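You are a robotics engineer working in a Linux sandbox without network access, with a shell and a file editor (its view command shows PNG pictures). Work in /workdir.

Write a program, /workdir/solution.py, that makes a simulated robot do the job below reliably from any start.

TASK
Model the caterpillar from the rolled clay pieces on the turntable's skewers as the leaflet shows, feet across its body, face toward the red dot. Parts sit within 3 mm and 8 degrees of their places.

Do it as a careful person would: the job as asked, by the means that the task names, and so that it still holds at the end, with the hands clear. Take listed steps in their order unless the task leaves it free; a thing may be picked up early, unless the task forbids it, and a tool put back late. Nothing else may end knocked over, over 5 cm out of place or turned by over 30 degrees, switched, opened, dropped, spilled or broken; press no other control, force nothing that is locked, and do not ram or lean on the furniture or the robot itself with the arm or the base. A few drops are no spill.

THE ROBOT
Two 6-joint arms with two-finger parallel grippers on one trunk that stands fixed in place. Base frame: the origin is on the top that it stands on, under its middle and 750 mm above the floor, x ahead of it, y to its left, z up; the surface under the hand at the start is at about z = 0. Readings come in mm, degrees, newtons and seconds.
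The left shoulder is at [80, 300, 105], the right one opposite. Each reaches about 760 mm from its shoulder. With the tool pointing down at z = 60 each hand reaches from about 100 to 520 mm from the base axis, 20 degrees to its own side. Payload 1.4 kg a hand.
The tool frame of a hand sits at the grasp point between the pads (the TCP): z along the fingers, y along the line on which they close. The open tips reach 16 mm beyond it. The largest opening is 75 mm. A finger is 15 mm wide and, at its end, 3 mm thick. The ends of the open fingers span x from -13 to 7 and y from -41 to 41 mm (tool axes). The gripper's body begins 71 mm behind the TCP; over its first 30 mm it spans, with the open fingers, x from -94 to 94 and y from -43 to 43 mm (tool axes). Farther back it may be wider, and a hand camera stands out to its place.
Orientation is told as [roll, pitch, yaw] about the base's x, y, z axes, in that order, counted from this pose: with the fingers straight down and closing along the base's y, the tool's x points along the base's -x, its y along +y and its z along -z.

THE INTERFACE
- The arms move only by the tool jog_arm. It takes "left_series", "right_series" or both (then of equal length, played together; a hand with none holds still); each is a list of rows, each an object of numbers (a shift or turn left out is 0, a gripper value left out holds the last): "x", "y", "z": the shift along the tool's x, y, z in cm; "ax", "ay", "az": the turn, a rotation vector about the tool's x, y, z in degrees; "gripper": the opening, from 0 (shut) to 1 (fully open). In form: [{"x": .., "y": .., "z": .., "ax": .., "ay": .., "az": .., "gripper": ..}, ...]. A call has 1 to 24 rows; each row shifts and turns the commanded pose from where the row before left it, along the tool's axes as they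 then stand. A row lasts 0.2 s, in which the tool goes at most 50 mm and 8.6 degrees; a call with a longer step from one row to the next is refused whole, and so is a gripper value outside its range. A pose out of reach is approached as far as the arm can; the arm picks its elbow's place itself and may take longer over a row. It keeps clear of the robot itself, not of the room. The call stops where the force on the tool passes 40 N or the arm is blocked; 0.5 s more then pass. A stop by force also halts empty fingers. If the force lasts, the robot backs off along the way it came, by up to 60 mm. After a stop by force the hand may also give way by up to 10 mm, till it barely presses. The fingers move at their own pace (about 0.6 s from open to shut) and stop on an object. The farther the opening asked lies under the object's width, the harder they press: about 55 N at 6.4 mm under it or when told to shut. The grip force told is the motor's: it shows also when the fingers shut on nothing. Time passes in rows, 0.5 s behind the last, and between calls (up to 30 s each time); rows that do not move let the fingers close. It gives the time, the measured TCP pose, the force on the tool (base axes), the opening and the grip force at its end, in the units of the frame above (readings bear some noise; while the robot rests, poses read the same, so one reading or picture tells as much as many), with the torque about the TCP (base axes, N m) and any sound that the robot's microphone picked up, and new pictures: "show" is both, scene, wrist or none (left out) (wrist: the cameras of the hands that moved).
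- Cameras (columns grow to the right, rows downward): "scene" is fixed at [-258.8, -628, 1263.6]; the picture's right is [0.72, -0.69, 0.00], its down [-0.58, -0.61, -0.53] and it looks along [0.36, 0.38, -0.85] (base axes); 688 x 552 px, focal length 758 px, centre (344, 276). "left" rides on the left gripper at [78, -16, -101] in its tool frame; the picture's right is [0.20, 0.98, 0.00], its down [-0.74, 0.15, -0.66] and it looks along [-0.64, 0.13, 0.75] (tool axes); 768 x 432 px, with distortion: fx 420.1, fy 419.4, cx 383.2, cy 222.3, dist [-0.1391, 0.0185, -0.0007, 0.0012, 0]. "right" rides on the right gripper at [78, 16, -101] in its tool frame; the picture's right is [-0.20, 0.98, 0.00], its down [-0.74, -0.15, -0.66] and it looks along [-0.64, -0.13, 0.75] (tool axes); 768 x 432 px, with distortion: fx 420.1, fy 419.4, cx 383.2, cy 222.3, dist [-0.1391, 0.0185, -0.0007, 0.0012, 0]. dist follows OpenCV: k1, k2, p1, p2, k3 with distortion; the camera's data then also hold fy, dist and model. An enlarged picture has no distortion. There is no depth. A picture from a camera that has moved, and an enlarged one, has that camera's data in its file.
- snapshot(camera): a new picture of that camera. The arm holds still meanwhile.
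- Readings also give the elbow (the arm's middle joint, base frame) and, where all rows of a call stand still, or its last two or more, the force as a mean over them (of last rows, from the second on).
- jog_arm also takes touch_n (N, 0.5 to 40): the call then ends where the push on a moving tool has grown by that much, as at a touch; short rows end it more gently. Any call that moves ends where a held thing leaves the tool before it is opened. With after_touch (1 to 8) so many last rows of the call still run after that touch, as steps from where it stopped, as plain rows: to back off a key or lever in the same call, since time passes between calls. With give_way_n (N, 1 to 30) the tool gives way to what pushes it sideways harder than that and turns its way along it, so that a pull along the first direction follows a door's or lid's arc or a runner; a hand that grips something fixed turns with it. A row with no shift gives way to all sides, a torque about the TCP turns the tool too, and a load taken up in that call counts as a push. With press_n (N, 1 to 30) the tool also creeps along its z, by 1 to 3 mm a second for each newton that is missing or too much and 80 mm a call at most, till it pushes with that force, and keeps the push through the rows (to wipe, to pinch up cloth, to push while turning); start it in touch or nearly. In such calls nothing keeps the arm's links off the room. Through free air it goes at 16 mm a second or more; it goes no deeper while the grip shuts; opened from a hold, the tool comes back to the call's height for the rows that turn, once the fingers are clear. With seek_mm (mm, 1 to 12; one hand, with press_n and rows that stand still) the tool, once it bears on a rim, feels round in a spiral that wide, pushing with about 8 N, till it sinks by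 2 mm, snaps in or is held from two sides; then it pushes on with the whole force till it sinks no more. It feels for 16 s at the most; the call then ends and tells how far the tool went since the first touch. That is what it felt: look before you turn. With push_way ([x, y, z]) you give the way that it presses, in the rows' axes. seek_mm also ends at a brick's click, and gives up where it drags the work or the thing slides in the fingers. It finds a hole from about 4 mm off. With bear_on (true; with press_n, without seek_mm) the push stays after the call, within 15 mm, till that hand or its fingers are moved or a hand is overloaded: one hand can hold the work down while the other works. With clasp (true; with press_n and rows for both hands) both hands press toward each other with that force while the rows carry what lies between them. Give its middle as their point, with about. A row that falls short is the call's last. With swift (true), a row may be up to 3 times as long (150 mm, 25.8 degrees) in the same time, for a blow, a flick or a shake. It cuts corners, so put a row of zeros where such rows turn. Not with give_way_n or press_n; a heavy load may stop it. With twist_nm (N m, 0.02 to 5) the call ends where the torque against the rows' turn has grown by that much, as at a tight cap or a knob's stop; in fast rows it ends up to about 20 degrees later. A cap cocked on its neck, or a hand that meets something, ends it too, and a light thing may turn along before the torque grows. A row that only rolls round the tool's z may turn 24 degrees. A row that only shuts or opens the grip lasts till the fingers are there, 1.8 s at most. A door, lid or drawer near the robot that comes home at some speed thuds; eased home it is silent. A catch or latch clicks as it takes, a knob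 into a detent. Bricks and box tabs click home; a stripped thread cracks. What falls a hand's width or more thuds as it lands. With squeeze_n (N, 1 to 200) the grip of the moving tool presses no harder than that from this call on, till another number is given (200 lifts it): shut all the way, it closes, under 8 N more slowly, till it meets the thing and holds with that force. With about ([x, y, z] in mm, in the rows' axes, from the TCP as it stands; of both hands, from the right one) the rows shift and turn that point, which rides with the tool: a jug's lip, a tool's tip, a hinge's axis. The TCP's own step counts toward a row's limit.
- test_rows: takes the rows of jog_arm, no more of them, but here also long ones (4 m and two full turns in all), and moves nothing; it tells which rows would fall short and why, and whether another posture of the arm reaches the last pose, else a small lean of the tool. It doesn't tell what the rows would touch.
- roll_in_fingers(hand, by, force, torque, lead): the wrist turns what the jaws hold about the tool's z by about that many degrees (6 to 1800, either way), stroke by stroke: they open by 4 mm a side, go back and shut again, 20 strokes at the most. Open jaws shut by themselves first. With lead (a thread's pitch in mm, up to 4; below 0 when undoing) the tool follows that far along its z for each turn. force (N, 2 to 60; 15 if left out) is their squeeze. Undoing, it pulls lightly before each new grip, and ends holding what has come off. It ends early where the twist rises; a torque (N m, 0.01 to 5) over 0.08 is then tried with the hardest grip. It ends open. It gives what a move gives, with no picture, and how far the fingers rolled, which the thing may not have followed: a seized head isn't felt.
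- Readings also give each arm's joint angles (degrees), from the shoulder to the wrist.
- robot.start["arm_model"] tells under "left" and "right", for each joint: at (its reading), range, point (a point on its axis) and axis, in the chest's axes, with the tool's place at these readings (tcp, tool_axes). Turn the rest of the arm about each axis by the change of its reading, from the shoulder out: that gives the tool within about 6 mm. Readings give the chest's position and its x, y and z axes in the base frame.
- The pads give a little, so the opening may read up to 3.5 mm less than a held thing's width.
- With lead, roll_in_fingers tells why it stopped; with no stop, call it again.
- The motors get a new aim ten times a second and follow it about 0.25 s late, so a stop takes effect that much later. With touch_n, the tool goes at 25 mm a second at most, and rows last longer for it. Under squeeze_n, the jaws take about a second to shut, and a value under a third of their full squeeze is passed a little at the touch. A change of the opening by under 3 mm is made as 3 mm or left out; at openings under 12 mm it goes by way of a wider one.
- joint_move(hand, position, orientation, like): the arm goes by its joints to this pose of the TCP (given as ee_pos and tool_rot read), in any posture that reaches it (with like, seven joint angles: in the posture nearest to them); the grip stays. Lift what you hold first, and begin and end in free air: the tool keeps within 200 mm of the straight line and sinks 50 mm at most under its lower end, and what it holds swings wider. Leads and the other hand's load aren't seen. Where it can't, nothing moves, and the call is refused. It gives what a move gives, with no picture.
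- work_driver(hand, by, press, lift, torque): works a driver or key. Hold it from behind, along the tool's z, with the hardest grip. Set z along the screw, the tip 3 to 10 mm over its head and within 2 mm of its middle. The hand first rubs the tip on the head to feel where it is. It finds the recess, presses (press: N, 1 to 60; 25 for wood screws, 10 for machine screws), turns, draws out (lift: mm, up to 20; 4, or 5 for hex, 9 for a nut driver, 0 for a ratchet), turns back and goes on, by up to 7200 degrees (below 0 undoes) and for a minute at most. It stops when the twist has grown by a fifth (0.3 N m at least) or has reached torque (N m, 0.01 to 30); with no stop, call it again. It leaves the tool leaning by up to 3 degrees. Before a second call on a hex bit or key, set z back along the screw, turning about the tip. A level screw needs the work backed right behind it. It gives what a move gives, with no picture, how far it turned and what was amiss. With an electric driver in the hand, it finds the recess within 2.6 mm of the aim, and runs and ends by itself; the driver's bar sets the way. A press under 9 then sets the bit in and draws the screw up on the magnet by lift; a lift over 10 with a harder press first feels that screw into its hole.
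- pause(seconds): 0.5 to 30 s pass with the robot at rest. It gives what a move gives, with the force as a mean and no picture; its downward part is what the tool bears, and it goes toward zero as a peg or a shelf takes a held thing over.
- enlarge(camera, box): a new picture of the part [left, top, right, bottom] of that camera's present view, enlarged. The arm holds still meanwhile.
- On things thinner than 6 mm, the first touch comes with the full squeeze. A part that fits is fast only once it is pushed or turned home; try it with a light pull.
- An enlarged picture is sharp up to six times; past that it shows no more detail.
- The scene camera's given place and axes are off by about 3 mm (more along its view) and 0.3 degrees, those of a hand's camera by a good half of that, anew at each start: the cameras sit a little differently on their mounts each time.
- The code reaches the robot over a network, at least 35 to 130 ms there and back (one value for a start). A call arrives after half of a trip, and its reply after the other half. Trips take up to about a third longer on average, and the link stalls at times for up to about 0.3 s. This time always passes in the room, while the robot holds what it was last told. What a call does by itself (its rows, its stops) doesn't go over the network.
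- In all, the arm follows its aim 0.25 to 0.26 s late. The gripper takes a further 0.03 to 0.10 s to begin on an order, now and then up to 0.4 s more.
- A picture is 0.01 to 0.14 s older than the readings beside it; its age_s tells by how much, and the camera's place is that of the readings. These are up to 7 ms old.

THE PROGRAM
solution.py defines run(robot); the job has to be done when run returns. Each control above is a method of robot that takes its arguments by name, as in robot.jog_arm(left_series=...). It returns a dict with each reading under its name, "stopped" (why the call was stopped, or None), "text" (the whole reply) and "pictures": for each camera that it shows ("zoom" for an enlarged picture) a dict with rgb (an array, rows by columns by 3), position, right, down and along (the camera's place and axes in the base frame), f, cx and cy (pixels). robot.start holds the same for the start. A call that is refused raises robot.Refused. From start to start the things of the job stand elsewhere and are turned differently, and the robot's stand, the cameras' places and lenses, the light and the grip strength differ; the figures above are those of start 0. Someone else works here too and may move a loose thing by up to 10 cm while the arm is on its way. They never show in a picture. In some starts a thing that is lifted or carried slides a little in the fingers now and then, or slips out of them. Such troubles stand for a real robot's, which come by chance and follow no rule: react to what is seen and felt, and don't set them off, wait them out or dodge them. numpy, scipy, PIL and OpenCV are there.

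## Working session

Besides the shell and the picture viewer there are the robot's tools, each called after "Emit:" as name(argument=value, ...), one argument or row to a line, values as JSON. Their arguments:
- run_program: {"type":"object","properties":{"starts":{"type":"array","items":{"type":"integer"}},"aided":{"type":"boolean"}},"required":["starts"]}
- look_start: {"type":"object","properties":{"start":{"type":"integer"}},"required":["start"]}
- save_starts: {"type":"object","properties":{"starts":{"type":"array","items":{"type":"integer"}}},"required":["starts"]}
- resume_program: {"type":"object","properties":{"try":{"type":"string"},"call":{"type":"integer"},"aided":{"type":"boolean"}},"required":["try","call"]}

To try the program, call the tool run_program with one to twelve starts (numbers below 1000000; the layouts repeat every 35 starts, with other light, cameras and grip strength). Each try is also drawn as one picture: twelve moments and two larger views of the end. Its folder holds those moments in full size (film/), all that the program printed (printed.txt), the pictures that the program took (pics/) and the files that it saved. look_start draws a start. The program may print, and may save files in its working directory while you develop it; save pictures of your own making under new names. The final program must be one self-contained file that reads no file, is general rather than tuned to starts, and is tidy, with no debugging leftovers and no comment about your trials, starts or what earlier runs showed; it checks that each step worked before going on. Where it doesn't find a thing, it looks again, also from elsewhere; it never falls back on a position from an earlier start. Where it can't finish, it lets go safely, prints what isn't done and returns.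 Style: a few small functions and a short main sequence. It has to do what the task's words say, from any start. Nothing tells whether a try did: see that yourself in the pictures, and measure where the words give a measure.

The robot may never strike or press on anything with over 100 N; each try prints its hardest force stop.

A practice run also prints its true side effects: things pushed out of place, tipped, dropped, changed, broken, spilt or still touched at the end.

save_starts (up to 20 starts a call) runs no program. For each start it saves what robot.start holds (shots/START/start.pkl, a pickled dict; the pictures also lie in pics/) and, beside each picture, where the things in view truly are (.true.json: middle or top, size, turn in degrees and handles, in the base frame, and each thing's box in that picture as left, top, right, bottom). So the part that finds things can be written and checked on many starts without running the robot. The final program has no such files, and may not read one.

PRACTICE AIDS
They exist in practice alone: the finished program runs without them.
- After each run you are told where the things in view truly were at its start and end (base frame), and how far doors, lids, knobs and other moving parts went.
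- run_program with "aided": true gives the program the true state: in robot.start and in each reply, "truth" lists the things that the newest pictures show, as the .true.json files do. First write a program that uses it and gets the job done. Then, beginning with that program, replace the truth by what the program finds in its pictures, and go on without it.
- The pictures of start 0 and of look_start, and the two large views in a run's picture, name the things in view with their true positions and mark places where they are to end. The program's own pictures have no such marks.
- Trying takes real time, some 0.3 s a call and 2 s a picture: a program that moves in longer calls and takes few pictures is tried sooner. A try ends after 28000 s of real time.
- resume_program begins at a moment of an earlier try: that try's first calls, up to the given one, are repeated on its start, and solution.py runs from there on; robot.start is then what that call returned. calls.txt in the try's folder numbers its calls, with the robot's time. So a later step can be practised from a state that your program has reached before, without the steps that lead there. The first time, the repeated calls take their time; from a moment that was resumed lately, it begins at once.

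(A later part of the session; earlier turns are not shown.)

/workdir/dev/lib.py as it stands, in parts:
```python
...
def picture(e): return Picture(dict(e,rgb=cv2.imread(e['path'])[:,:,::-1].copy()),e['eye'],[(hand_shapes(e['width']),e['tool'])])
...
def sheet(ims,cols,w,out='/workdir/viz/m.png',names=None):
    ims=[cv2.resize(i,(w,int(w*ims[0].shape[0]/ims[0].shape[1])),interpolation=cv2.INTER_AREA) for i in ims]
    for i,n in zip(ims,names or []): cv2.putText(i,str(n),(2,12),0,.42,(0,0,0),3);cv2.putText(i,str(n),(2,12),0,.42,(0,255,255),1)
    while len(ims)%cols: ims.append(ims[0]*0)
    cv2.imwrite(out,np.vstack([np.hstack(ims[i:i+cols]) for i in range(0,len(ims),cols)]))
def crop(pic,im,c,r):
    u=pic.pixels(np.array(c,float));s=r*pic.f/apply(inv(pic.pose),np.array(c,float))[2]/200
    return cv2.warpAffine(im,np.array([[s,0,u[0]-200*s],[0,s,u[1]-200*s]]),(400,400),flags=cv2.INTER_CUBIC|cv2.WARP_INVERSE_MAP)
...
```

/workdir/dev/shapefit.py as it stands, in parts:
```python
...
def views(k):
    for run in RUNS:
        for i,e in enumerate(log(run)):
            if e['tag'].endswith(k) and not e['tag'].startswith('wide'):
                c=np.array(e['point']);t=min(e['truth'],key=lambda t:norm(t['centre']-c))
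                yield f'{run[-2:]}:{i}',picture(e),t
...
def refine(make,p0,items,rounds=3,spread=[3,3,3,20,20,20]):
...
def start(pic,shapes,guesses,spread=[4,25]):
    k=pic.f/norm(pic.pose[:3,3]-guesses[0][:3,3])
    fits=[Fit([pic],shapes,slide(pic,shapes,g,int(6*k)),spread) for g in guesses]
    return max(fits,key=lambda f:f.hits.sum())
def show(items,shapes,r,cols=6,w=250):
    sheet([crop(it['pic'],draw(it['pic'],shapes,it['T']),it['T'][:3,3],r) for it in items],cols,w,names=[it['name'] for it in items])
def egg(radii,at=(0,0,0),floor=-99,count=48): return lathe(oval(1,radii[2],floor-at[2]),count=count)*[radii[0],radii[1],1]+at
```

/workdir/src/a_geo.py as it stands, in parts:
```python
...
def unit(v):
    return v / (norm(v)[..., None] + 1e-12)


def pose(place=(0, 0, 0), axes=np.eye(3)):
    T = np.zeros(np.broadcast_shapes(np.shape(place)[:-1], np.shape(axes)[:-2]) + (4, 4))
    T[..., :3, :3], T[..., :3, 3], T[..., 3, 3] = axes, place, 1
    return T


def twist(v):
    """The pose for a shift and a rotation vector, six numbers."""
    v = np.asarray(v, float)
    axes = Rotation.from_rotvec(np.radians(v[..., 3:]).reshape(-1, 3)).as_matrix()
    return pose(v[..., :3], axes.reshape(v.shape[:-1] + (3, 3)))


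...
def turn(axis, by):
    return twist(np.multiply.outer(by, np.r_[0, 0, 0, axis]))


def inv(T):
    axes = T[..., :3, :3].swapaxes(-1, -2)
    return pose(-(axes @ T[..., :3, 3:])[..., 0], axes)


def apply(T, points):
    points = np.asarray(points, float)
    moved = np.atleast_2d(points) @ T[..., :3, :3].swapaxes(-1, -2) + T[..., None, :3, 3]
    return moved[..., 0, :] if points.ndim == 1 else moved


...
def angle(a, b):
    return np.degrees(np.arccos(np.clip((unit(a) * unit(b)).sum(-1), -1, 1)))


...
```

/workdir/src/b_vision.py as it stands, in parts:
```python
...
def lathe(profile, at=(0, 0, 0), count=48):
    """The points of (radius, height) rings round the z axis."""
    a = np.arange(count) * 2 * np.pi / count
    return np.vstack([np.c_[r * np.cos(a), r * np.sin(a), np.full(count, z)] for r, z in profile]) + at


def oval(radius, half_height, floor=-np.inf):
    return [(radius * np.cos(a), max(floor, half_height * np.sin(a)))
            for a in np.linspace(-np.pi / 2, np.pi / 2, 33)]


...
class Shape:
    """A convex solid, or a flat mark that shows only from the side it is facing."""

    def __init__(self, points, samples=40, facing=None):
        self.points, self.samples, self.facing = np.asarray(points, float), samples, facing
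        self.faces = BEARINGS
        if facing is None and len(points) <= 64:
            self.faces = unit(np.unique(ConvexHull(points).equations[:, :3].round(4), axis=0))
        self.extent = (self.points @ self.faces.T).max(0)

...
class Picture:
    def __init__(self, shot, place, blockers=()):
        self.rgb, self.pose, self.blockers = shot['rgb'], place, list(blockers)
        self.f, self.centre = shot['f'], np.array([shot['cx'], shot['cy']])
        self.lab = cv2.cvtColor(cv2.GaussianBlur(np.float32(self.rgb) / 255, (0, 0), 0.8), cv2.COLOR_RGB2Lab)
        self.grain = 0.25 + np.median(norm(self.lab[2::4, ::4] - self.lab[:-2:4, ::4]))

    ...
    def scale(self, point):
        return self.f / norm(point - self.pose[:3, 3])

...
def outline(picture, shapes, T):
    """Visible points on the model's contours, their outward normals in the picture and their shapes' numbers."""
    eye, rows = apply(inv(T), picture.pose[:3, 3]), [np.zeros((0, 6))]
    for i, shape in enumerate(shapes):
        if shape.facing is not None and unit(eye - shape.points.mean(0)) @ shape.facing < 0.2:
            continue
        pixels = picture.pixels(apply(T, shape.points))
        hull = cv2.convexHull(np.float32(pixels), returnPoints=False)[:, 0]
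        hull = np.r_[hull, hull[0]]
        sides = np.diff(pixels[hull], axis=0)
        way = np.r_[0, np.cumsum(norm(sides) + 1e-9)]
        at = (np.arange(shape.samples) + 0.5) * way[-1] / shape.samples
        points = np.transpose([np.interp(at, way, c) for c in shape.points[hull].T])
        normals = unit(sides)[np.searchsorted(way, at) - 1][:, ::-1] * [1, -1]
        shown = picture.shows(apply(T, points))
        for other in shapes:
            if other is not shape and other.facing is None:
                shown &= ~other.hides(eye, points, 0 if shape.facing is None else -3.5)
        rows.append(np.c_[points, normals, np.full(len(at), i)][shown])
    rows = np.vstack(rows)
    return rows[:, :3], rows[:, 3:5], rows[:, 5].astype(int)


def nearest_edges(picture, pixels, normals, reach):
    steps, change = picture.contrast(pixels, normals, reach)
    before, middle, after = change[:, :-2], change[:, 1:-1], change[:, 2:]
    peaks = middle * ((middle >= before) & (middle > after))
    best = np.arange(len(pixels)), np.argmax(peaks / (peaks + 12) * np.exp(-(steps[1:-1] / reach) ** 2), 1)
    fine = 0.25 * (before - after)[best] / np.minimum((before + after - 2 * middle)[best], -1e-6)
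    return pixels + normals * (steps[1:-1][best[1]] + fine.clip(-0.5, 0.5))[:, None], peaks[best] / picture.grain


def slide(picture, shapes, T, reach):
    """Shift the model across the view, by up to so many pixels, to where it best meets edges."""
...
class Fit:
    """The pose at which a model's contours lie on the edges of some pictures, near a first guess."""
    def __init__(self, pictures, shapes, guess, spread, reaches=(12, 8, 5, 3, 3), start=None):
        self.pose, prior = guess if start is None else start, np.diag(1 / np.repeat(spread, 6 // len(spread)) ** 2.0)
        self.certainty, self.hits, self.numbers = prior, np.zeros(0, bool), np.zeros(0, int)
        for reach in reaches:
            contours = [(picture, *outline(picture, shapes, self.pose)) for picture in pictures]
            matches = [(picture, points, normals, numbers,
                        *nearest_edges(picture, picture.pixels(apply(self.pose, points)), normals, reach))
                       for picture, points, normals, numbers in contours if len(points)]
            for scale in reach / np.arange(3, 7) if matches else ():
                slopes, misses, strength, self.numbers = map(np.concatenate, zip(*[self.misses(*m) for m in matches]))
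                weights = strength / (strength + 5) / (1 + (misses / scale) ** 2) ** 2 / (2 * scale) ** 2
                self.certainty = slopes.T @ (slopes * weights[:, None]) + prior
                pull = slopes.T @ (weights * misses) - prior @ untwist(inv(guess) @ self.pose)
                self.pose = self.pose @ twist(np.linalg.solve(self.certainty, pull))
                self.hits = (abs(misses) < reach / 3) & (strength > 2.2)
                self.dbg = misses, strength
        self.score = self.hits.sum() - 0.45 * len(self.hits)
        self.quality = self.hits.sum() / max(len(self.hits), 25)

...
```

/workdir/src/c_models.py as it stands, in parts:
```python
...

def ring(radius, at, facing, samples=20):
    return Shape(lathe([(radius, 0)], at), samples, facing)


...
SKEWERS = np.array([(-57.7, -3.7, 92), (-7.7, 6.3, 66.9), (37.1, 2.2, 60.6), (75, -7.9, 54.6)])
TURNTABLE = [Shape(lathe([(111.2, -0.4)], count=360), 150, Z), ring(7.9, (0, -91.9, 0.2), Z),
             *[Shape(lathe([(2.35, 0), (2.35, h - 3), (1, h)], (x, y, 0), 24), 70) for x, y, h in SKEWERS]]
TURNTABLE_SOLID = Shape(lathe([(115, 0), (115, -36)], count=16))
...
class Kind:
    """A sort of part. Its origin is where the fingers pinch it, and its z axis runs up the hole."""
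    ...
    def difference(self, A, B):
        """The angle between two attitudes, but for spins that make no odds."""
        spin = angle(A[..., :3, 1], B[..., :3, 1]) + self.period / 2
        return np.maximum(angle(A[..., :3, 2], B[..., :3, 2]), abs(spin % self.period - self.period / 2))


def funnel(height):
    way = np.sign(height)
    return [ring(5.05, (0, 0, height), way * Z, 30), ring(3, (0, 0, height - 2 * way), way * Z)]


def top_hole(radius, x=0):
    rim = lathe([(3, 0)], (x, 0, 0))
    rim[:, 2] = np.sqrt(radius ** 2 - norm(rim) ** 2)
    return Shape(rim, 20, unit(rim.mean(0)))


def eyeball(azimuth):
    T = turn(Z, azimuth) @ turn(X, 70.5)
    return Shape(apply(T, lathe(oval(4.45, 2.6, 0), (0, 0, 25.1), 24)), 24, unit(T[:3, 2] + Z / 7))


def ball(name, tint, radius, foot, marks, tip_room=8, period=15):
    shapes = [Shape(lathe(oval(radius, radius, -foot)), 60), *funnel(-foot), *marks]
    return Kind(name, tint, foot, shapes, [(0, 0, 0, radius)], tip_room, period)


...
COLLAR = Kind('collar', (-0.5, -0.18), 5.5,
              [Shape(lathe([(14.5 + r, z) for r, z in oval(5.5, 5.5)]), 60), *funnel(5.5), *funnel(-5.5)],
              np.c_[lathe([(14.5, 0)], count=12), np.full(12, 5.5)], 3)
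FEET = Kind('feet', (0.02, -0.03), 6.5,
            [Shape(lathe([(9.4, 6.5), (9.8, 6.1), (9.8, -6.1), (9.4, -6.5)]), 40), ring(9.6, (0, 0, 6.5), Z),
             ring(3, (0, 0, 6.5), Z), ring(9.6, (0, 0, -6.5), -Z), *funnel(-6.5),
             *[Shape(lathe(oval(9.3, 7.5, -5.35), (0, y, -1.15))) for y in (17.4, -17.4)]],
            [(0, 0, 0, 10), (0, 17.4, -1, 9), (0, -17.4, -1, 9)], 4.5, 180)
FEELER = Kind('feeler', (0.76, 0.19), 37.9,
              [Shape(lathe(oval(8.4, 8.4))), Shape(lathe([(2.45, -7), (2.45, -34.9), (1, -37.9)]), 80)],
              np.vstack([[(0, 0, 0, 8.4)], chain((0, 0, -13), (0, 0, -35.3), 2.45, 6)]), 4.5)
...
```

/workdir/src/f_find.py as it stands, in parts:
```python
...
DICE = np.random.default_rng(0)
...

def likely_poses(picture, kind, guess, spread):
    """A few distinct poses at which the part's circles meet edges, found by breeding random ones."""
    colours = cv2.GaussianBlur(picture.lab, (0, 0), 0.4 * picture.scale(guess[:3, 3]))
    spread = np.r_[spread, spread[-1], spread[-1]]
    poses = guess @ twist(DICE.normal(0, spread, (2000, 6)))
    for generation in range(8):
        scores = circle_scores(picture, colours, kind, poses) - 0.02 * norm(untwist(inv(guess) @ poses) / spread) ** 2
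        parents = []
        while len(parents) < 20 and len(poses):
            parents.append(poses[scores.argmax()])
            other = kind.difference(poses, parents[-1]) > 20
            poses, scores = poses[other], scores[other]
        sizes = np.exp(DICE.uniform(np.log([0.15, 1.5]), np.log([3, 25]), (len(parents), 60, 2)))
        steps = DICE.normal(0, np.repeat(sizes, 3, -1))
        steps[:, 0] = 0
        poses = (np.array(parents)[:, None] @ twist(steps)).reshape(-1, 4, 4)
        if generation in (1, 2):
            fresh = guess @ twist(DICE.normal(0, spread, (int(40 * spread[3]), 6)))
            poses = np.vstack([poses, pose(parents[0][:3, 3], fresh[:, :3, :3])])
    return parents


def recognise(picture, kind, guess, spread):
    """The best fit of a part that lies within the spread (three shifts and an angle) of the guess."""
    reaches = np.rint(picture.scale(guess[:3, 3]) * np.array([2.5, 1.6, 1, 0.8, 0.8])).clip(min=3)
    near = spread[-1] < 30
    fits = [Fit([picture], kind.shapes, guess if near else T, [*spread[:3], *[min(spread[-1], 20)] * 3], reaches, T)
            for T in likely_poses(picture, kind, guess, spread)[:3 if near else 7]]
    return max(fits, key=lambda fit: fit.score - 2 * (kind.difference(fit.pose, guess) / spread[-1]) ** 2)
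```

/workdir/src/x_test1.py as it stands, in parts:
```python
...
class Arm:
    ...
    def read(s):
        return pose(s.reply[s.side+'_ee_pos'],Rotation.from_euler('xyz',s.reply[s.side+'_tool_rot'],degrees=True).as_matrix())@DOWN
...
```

View /workdir/viz/m.png

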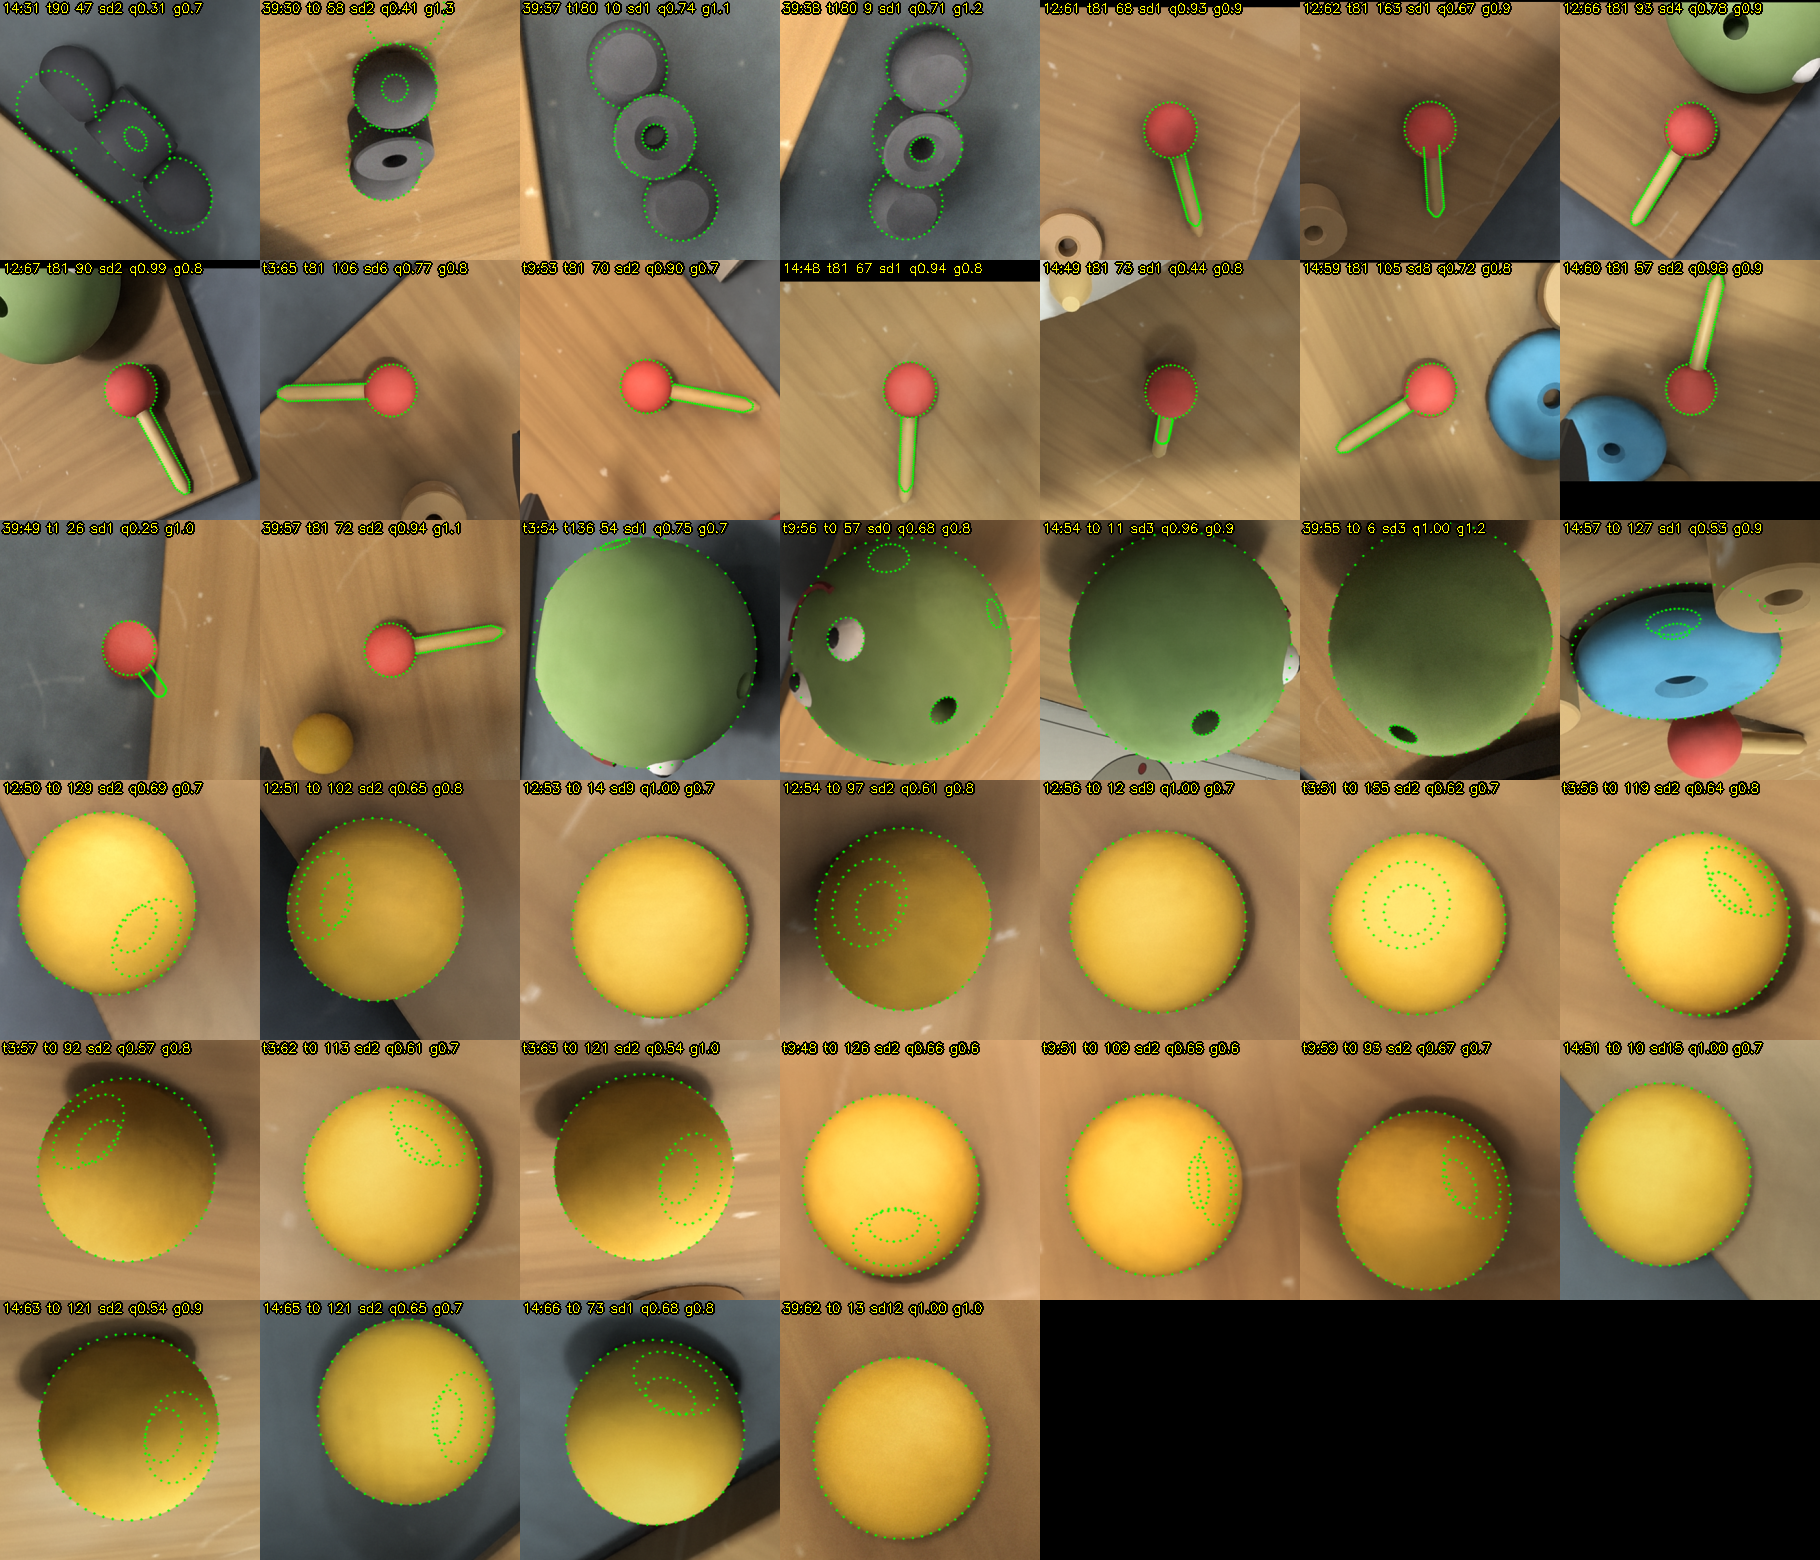

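```bash
cd /workdir; cat > /tmp/n1.py <<'E'
exec(open('/workdir/dev/shapefit.py').read())
ims=[]
for name,pic,t in views('feet'):
    if name in('14:31','39:37','39:38','12:45'):
        d=pic.lab[2::4,::4]-pic.lab[:-2:4,::4];print(name,np.median(abs(d),(0,1)),pic.grain)
        c=np.array(t['centre'],float)
        for s,w in((.8,1),(1.6,1),(1.6,.3)):
            lab=cv2.GaussianBlur(cv2.cvtColor(np.float32(pic.rgb)/255,cv2.COLOR_RGB2Lab),(0,0),s)*np.float32([1,w,w])
            g=np.sqrt((cv2.Sobel(lab,-1,1,0)**2+cv2.Sobel(lab,-1,0,1)**2).sum(-1));g=g/np.median(g)
            ims.append(crop(pic,cv2.cvtColor(np.uint8((g*36).clip(0,255)),cv2.COLOR_GRAY2BGR),c,32))
sheet(ims,6,310)
E
python3 /tmp/n1.py
```

```text
12:45 [0.39 0.28 0.28] 0.9509119
14:31 [0.26 0.19 0.22] 0.74000335
39:37 [0.48 0.38 0.36] 1.1463342
39:38 [0.49 0.38 0.36] 1.164705
```

View /workdir/viz/m.png

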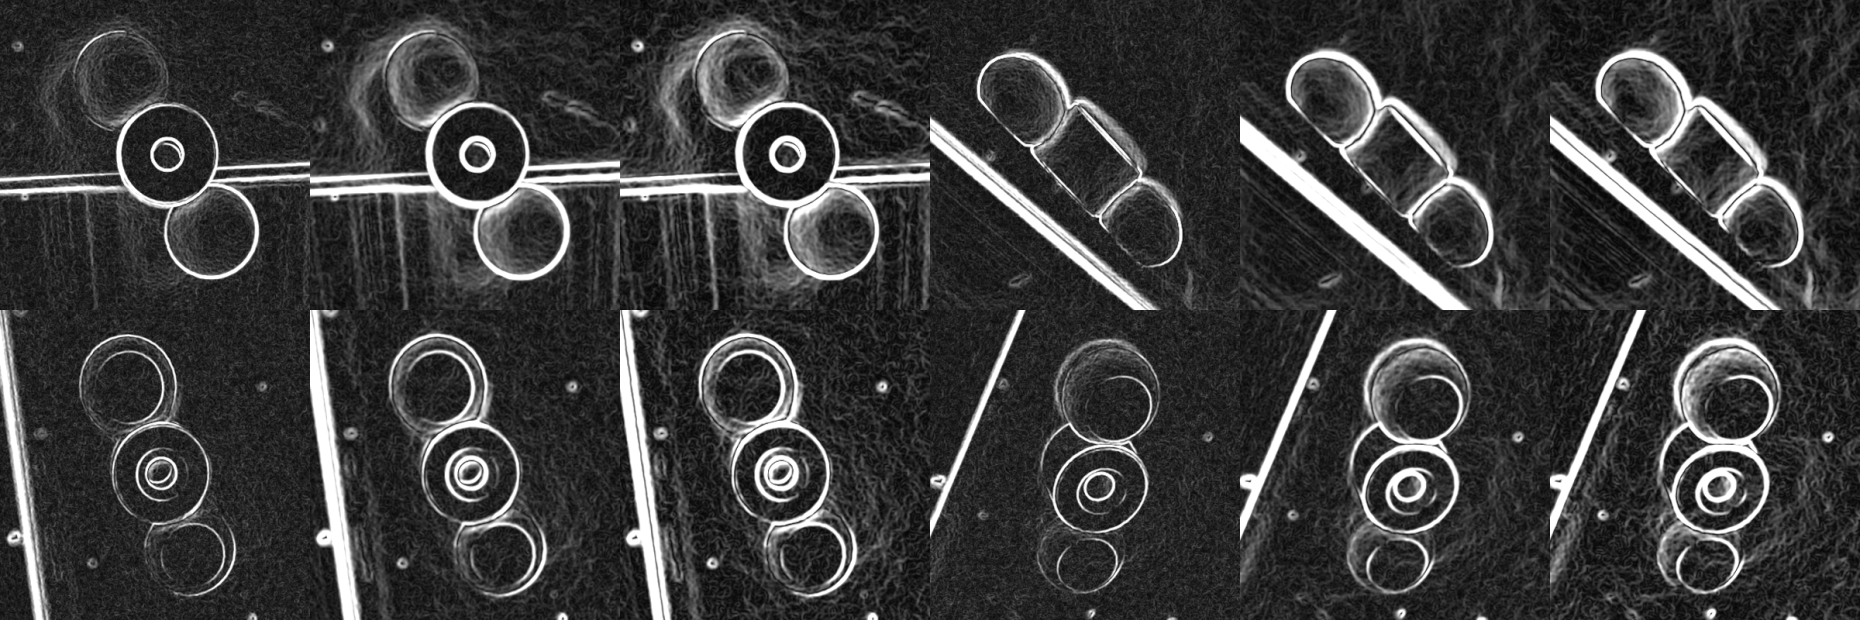

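```bash
cd /workdir; python3 - <<'E'
s=open('src/f_find.py').read()
a=s.index('def recognise')
s=s[:a]+'''def recognise(picture, kind, guess, spread):
    """The best fit of a part that lies within the spread (three shifts and an angle) of the guess."""
    reaches = np.rint(picture.scale(guess[:3, 3]) * np.array([2.5, 1.6, 1, 0.8, 0.8])).clip(min=4)
    known = spread[-1] < 40

    def refined(starts):
        return [Fit([picture], kind.shapes, guess if known else T, [*spread[:3], *[min(spread[-1], 25)] * 3], reaches, T)
                for T in starts]

    def merit(fit):
        return fit.score - 2 * (kind.difference(fit.pose, guess) / spread[-1]) ** 2

    best = max(refined(likely_poses(picture, kind, guess, spread)[:3 if known else 8]), key=merit)
    rivals = [pose(best.pose[:3, 3], guess[:3, :3]), best.pose]
    if not known:
        rivals += [best.pose @ turn(Y, by) for by in (90, 180, 270)] + [best.pose @ turn(Z, 180)]
    return max([best] + refined(rivals), key=merit)
'''
open('src/f_find.py','w').write(s)
s=open('src/b_vision.py').read()
s=s.replace('''    return pixels + normals * (steps[1:-1][best[1]] + fine.clip(-0.5, 0.5))[:, None], peaks[best] / picture.grain
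''','''    sharpness = (peaks[best] - np.percentile(change, 30, 1)).clip(min=0) / picture.grain
    return pixels + normals * (steps[1:-1][best[1]] + fine.clip(-0.5, 0.5))[:, None], sharpness
''').replace('''        self.lab = cv2.cvtColor(cv2.GaussianBlur(np.float32(self.rgb) / 255, (0, 0), 0.8), cv2.COLOR_RGB2Lab)
        self.grain = 0.25 +''','''        blurred = cv2.GaussianBlur(np.float32(self.rgb) / 255, (0, 0), 0.8 if self.f < 600 else 1.2)
        self.lab = cv2.cvtColor(blurred, cv2.COLOR_RGB2Lab)
        self.grain = 0.15 +''').replace("(strength > 2.2)","(strength > 1.5)").replace("(strength + 5)","(strength + 4)")
open('src/b_vision.py','w').write(s)
E
python3 /tmp/r1.py feet feeler head collar brown grey red cream bobble
```

```text
feet 0.6 1/1/1.0 1/1/1.0 2/1/0.9 0/1/0.9 0/1/0.8 -3/1/0.7 -1/1/0.9 1/1/1.0 -1/1/0.7 -0/1/0.8 1/1/1.0 1/1/0.9 1/1/0.9 1/1/0.9 2/1/0.9 1/1/0.9 1/1/1.0 1/1/0.9 0/1/0.9 1/1/0.9 BAD-15/5/0.3 1/1/1.0 1/1/0.9 1/1/0.9 1/1/1.0 BAD60/1/0.4 1/1/0.9 BAD-170/1/0.7 -1/1/0.7 1/1/0.9
feeler 0.42 BAD-11/2/0.9 BAD82/2/0.6 BAD10/4/0.8 BAD9/2/1.0 -2/3/1.0 -0/1/1.0 0/1/1.0 BAD10/2/0.4 BAD-24/1/0.9 -3/2/1.0 BAD-17/1/1.0 BAD11/1/0.5 BAD-9/2/0.9 BAD-24/2/1.0 2/12/1.0 BAD50/3/0.8 BAD-24/2/0.9
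head 0.46 0/0/0.9 -1/3/1.0 BAD-83/4/0.8 0/0/0.9 BAD57/1/0.8 0/0/0.9 BAD9/3/0.9 0/0/0.9 BAD58/3/1.0
collar 0.61 0/1/1.0 -1/0/0.9 1/1/1.0 1/1/0.9 1/1/1.0 0/1/1.0 0/1/1.0 BAD52/1/0.4 1/1/1.0 0/1/0.9
brown 0.34 -1/0/1.0 -1/1/0.9 0/0/1.0 0/0/1.0 0/0/1.0 0/0/1.0
grey 0.33 0/0/1.0 1/0/1.0 -1/0/1.0 0/0/1.0 2/1/0.9 0/0/1.0 0/0/1.0 1/0/1.0
red 0.34 0/0/1.0 0/0/1.0 2/1/1.0 0/0/1.0 1/0/1.0 2/1/0.9 1/0/1.0
cream 0.37 -1/0/1.0 0/0/1.0 0/0/1.0 0/0/1.0 3/1/0.9 0/0/1.0 3/1/0.9
bobble 0.35 1/12/1.0 1/9/1.0 2/12/1.0 1/9/1.0 2/12/1.0 2/12/1.0 4/12/1.0 3/6/1.0 2/9/1.0 3/6/1.0 2/11/1.0 1/8/1.0 2/10/1.0 1/11/1.0 0/10/1.0 2/12/1.0 2/10/1.0 2/6/1.0 1/8/1.0 4/7/1.0 2/8/1.0 -0/1/1.0 -0/1/1.0 1/12/1.0 5/6/1.0
```

View /workdir/viz/m.png

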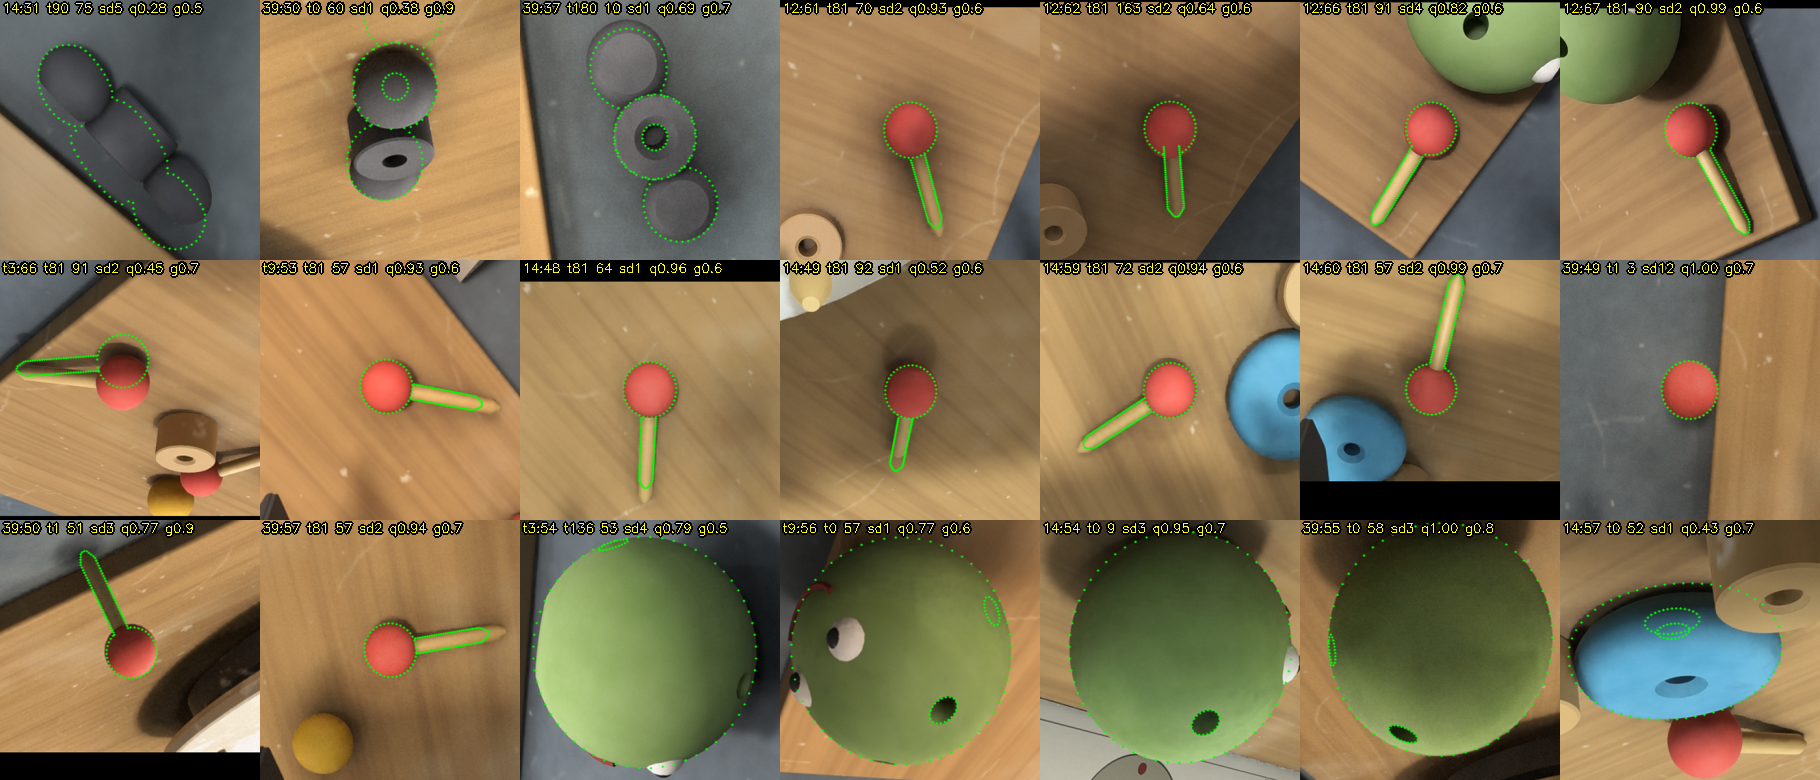

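```bash
cd /workdir; cat > /tmp/f1.py <<'E'
exec(open('/workdir/dev/shapefit.py').read())
def make(r1,h1,y1,z1,r2,h2,y2,z2,x1,x2):
    S=[Shape(lathe([(9.5,6.5),(9.85,6.15),(9.85,-6.15),(9.5,-6.5)]),50),ring(3.03,(0,0,6.5),Z),ring(5.1,(0,0,-6.5),-Z),ring(3.03,(0,0,-4.5),-Z)]
    for r,h,x,y,z in((r1,h1,x1,y1,z1),(r2,h2,x2,-y2,z2)):
        S+=[Shape(egg((r,r,h),(x,y,z),-6.5)),ring(r*np.sqrt(1-(6.5+z)**2/h**2),(x,y,-6.5),-Z,40)]
    return S
p=dict(r1=9.47,h1=7.6,y1=17.6,z1=-1.3,r2=9.25,h2=7.5,y2=17.6,z2=-.8,x1=0,x2=0)
items=[]
for name,pic,t in views('feet'):
    c=np.array(t['centre'],float)
    if t['tilt'] in(0,180): G=[pose(c)@turn(Z,t['yaw']+a)@turn(Y,t['tilt']) for a in (0,180)]
    elif t['tilt']==90: G=[pose(c)@turn(Z,a)@turn(Y,s*t['tilt']) for a in range(0,360,10) for s in (1,-1)]
    else: continue
    f=start(pic,make(**p),G);items.append(dict(name=name+f' {f.quality:.2f}',pic=pic,T=f.pose,c=c))
for i in range(2): p=refine(make,p,items,5)
show([it for it in items if it['name'][:5] in('14:31','39:37','39:38','14:41','t3:44','t9:36')],make(**p),30,3,500)
E
time python3 /tmp/f1.py
```

```text
{'r1': 9.53, 'h1': 7.49, 'y1': 17.6, 'z1': -1.08, 'r2': 9.52, 'h2': 7.5, 'y2': 17.56, 'z2': -1.06, 'x1': 0.19, 'x2': -0.2} sd [0.02 0.06 0.04 0.05 0.02 0.07 0.04 0.06 0.36 0.36] res [0.03 0.06 0.09] depth 1.01
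{'r1': 9.53, 'h1': 7.49, 'y1': 17.6, 'z1': -1.07, 'r2': 9.52, 'h2': 7.5, 'y2': 17.56, 'z2': -1.06, 'x1': 0.29, 'x2': -0.31} sd [0.02 0.06 0.04 0.05 0.02 0.07 0.04 0.06 0.36 0.36] res [0.03 0.06 0.09] depth 1.01
real	0m9.487s
user	0m13.086s
sys	0m0.210s
```

View /workdir/viz/m.png

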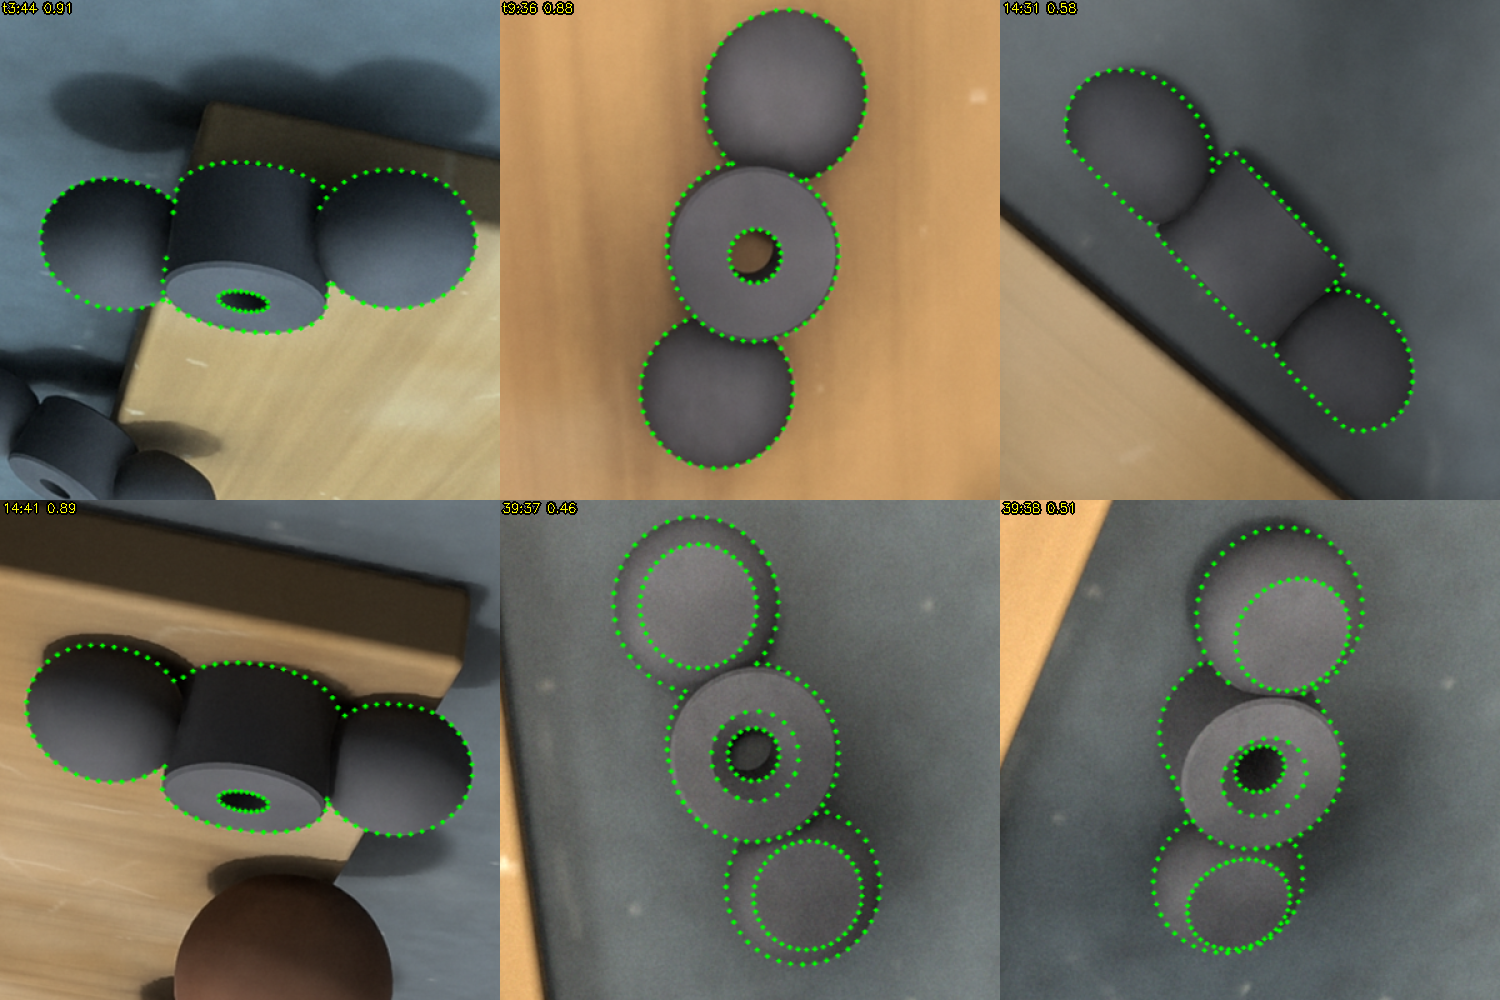

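```bash
cd /workdir; python3 - <<'E'
import re
s=open('src/b_vision.py').read()
s=s.replace('''    def __init__(self, points, samples=40, facing=None):
        self.points, self.samples, self.facing = np.asarray(points, float), samples, facing''','''    def __init__(self, points, spacing=1.4, facing=None):
        self.points, self.spacing, self.facing = np.asarray(points, float), spacing, facing''')
s=s.replace('''        at = (np.arange(shape.samples) + 0.5) * way[-1] / shape.samples
''','''        at = np.arange(0.01, way[-1], shape.spacing * min(picture.scale(apply(T, shape.points[0])), 50))
''').replace("@ shape.facing < 0.2","@ shape.facing < 0.25")
open('src/b_vision.py','w').write(s)
s=open('src/c_models.py').read()
s=s.replace('''def ring(radius, at, facing, samples=20):
    return Shape(lathe([(radius, 0)], at), samples, facing)''','''def ring(radius, at, facing, spacing=1):
    return Shape(lathe([(radius, 0)], at), spacing, facing)''')
s=s.replace("count=360), 150, Z), ring(7.9, (0, -91.9, 0.2), Z)","count=360), 4, Z), ring(7.9, (0, -91.9, 0.2), Z, 2.2)").replace("(x, y, 0), 24), 70)","(x, y, 0), 24), 1.6)")
s=s.replace("way * Z, 30)","way * Z)").replace("Shape(rim, 20,","Shape(rim, 0.8,").replace("24)), 24, unit","24)), 1, unit").replace("-foot)), 60)","-foot)), radius / 10)").replace("5.5)]), 60)","5.5)]), 2)").replace("-37.9)]), 80)","-37.9)]), 0.8)")
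a=s.index("FEET = Kind");b=s.index("FEELER = Kind")
s=s[:a]+'''FEET = Kind('feet', (0.02, -0.03), 6.5,
            [Shape(lathe([(9.4, 6.5), (9.8, 6.1), (9.8, -6.1), (9.4, -6.5)])), ring(9.6, (0, 0, 6.5), Z, 3),
             ring(3, (0, 0, 6.5), Z), ring(9.6, (0, 0, -6.5), -Z, 3), *funnel(-6.5),
             *[Shape(lathe(oval(9.45, 7.45, -5.45), (0, y, -1.05))) for y in (17.45, -17.45)],
             *[ring(6.45, (0, y, -6.5), -Z, 2) for y in (17.45, -17.45)]],
            [(0, 17.5, -1, 9), (0, 0, 0, 9.8), (0, -17.5, -1, 9)], 4.5, 180)
'''+s[b:]
open('src/c_models.py','w').write(s)
s=open('src/f_find.py').read()
a=s.index("        if generation in (1, 2):");b=s.index("    return parents")
s=s[:a]+'''        if generation == 1:
            fresh = guess @ twist(DICE.normal(0, spread, (int(40 * spread[3]), 6)))
            poses = np.vstack([poses, pose(parents[0][:3, 3], fresh[:, :3, :3])])
        if generation in (3, 4):
            poses = np.vstack([poses, parents[0] @ mark_swaps(kind, int(20 * spread[3]))])
'''+s[b:]
s=s.replace('''def likely_poses''','''def mark_swaps(kind, count):
    """Random turns that bring one of the part's marks to the place of another, or spin it on the spot."""
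    ways = unit(np.vstack([Z, kind.circles[len(kind.beads):, :3]]))
    frames = turn(Z, np.degrees(np.arctan2(ways[:, 1], ways[:, 0]))) @ turn(Y, angle(ways, Z))
    return DICE.choice(frames, count) @ turn(Z, DICE.uniform(0, 360, count)) @ inv(DICE.choice(frames, count))


def likely_poses''')
s=s.replace("rivals = [pose(best.pose[:3, 3], guess[:3, :3]), best.pose]","rivals = [pose(best.pose[:3, 3], guess[:3, :3]), slide(picture, kind.shapes, guess, 2 * reaches[0]), best.pose]")
open('src/f_find.py','w').write(s)
E
sed -i 's/,(0,0,z)//' dev/shapefit.py; python3 /tmp/r1.py feet feeler head collar brown grey bobble
```

```text
feet 0.72 0/1/1.0 0/1/1.0 2/1/0.9 0/1/0.9 1/1/0.9 -1/1/0.7 -1/1/0.9 0/1/1.0 -2/1/0.9 -0/1/0.9 0/1/1.0 1/1/0.9 1/1/0.9 0/1/0.9 0/1/0.9 1/1/0.9 0/1/1.0 0/1/1.0 0/1/0.9 0/1/0.9 BAD-16/5/0.3 0/1/1.0 0/1/0.9 1/1/0.9 0/1/0.9 0/1/0.9 1/1/0.9 -0/1/0.8 -1/1/0.8 1/1/0.9
feeler 0.42 -8/2/0.9 BAD82/1/0.7 -1/1/1.0 BAD10/2/1.0 -3/3/1.0 BAD54/3/0.8 2/2/1.0 BAD32/2/0.6 -7/2/0.9 -2/1/1.0 BAD-11/1/0.9 BAD23/1/0.7 -2/2/0.9 BAD-24/3/1.0 5/11/1.0 1/1/0.9 -5/3/1.0
head 0.52 0/0/0.9 -1/3/0.9 BAD-87/4/0.9 0/0/0.9 1/0/0.9 0/0/0.9 BAD12/3/1.0 0/0/0.9 BAD9/3/1.0
collar 0.63 0/1/1.0 -1/0/0.9 1/1/1.0 1/1/0.9 1/1/1.0 0/1/1.0 0/1/1.0 1/0/0.8 1/1/1.0 0/1/0.9
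brown 0.37 -1/0/1.0 BAD-78/2/0.9 0/0/1.0 0/0/1.0 0/0/1.0 0/0/1.0
grey 0.35 0/0/1.0 1/0/1.0 -1/0/1.0 0/0/1.0 2/1/1.0 0/0/1.0 0/0/1.0 1/0/1.0
bobble 0.36 1/11/1.0 2/8/1.0 2/12/1.0 2/8/1.0 4/9/1.0 2/10/1.0 2/7/1.0 4/5/1.0 2/9/1.0 3/6/1.0 1/11/1.0 BAD22/9/1.0 1/10/1.0 1/10/1.0 2/9/1.0 2/11/1.0 2/10/1.0 3/5/1.0 1/7/1.0 4/7/1.0 1/9/1.0 -0/1/1.0 -0/1/1.0 2/12/1.0 3/7/1.0
```

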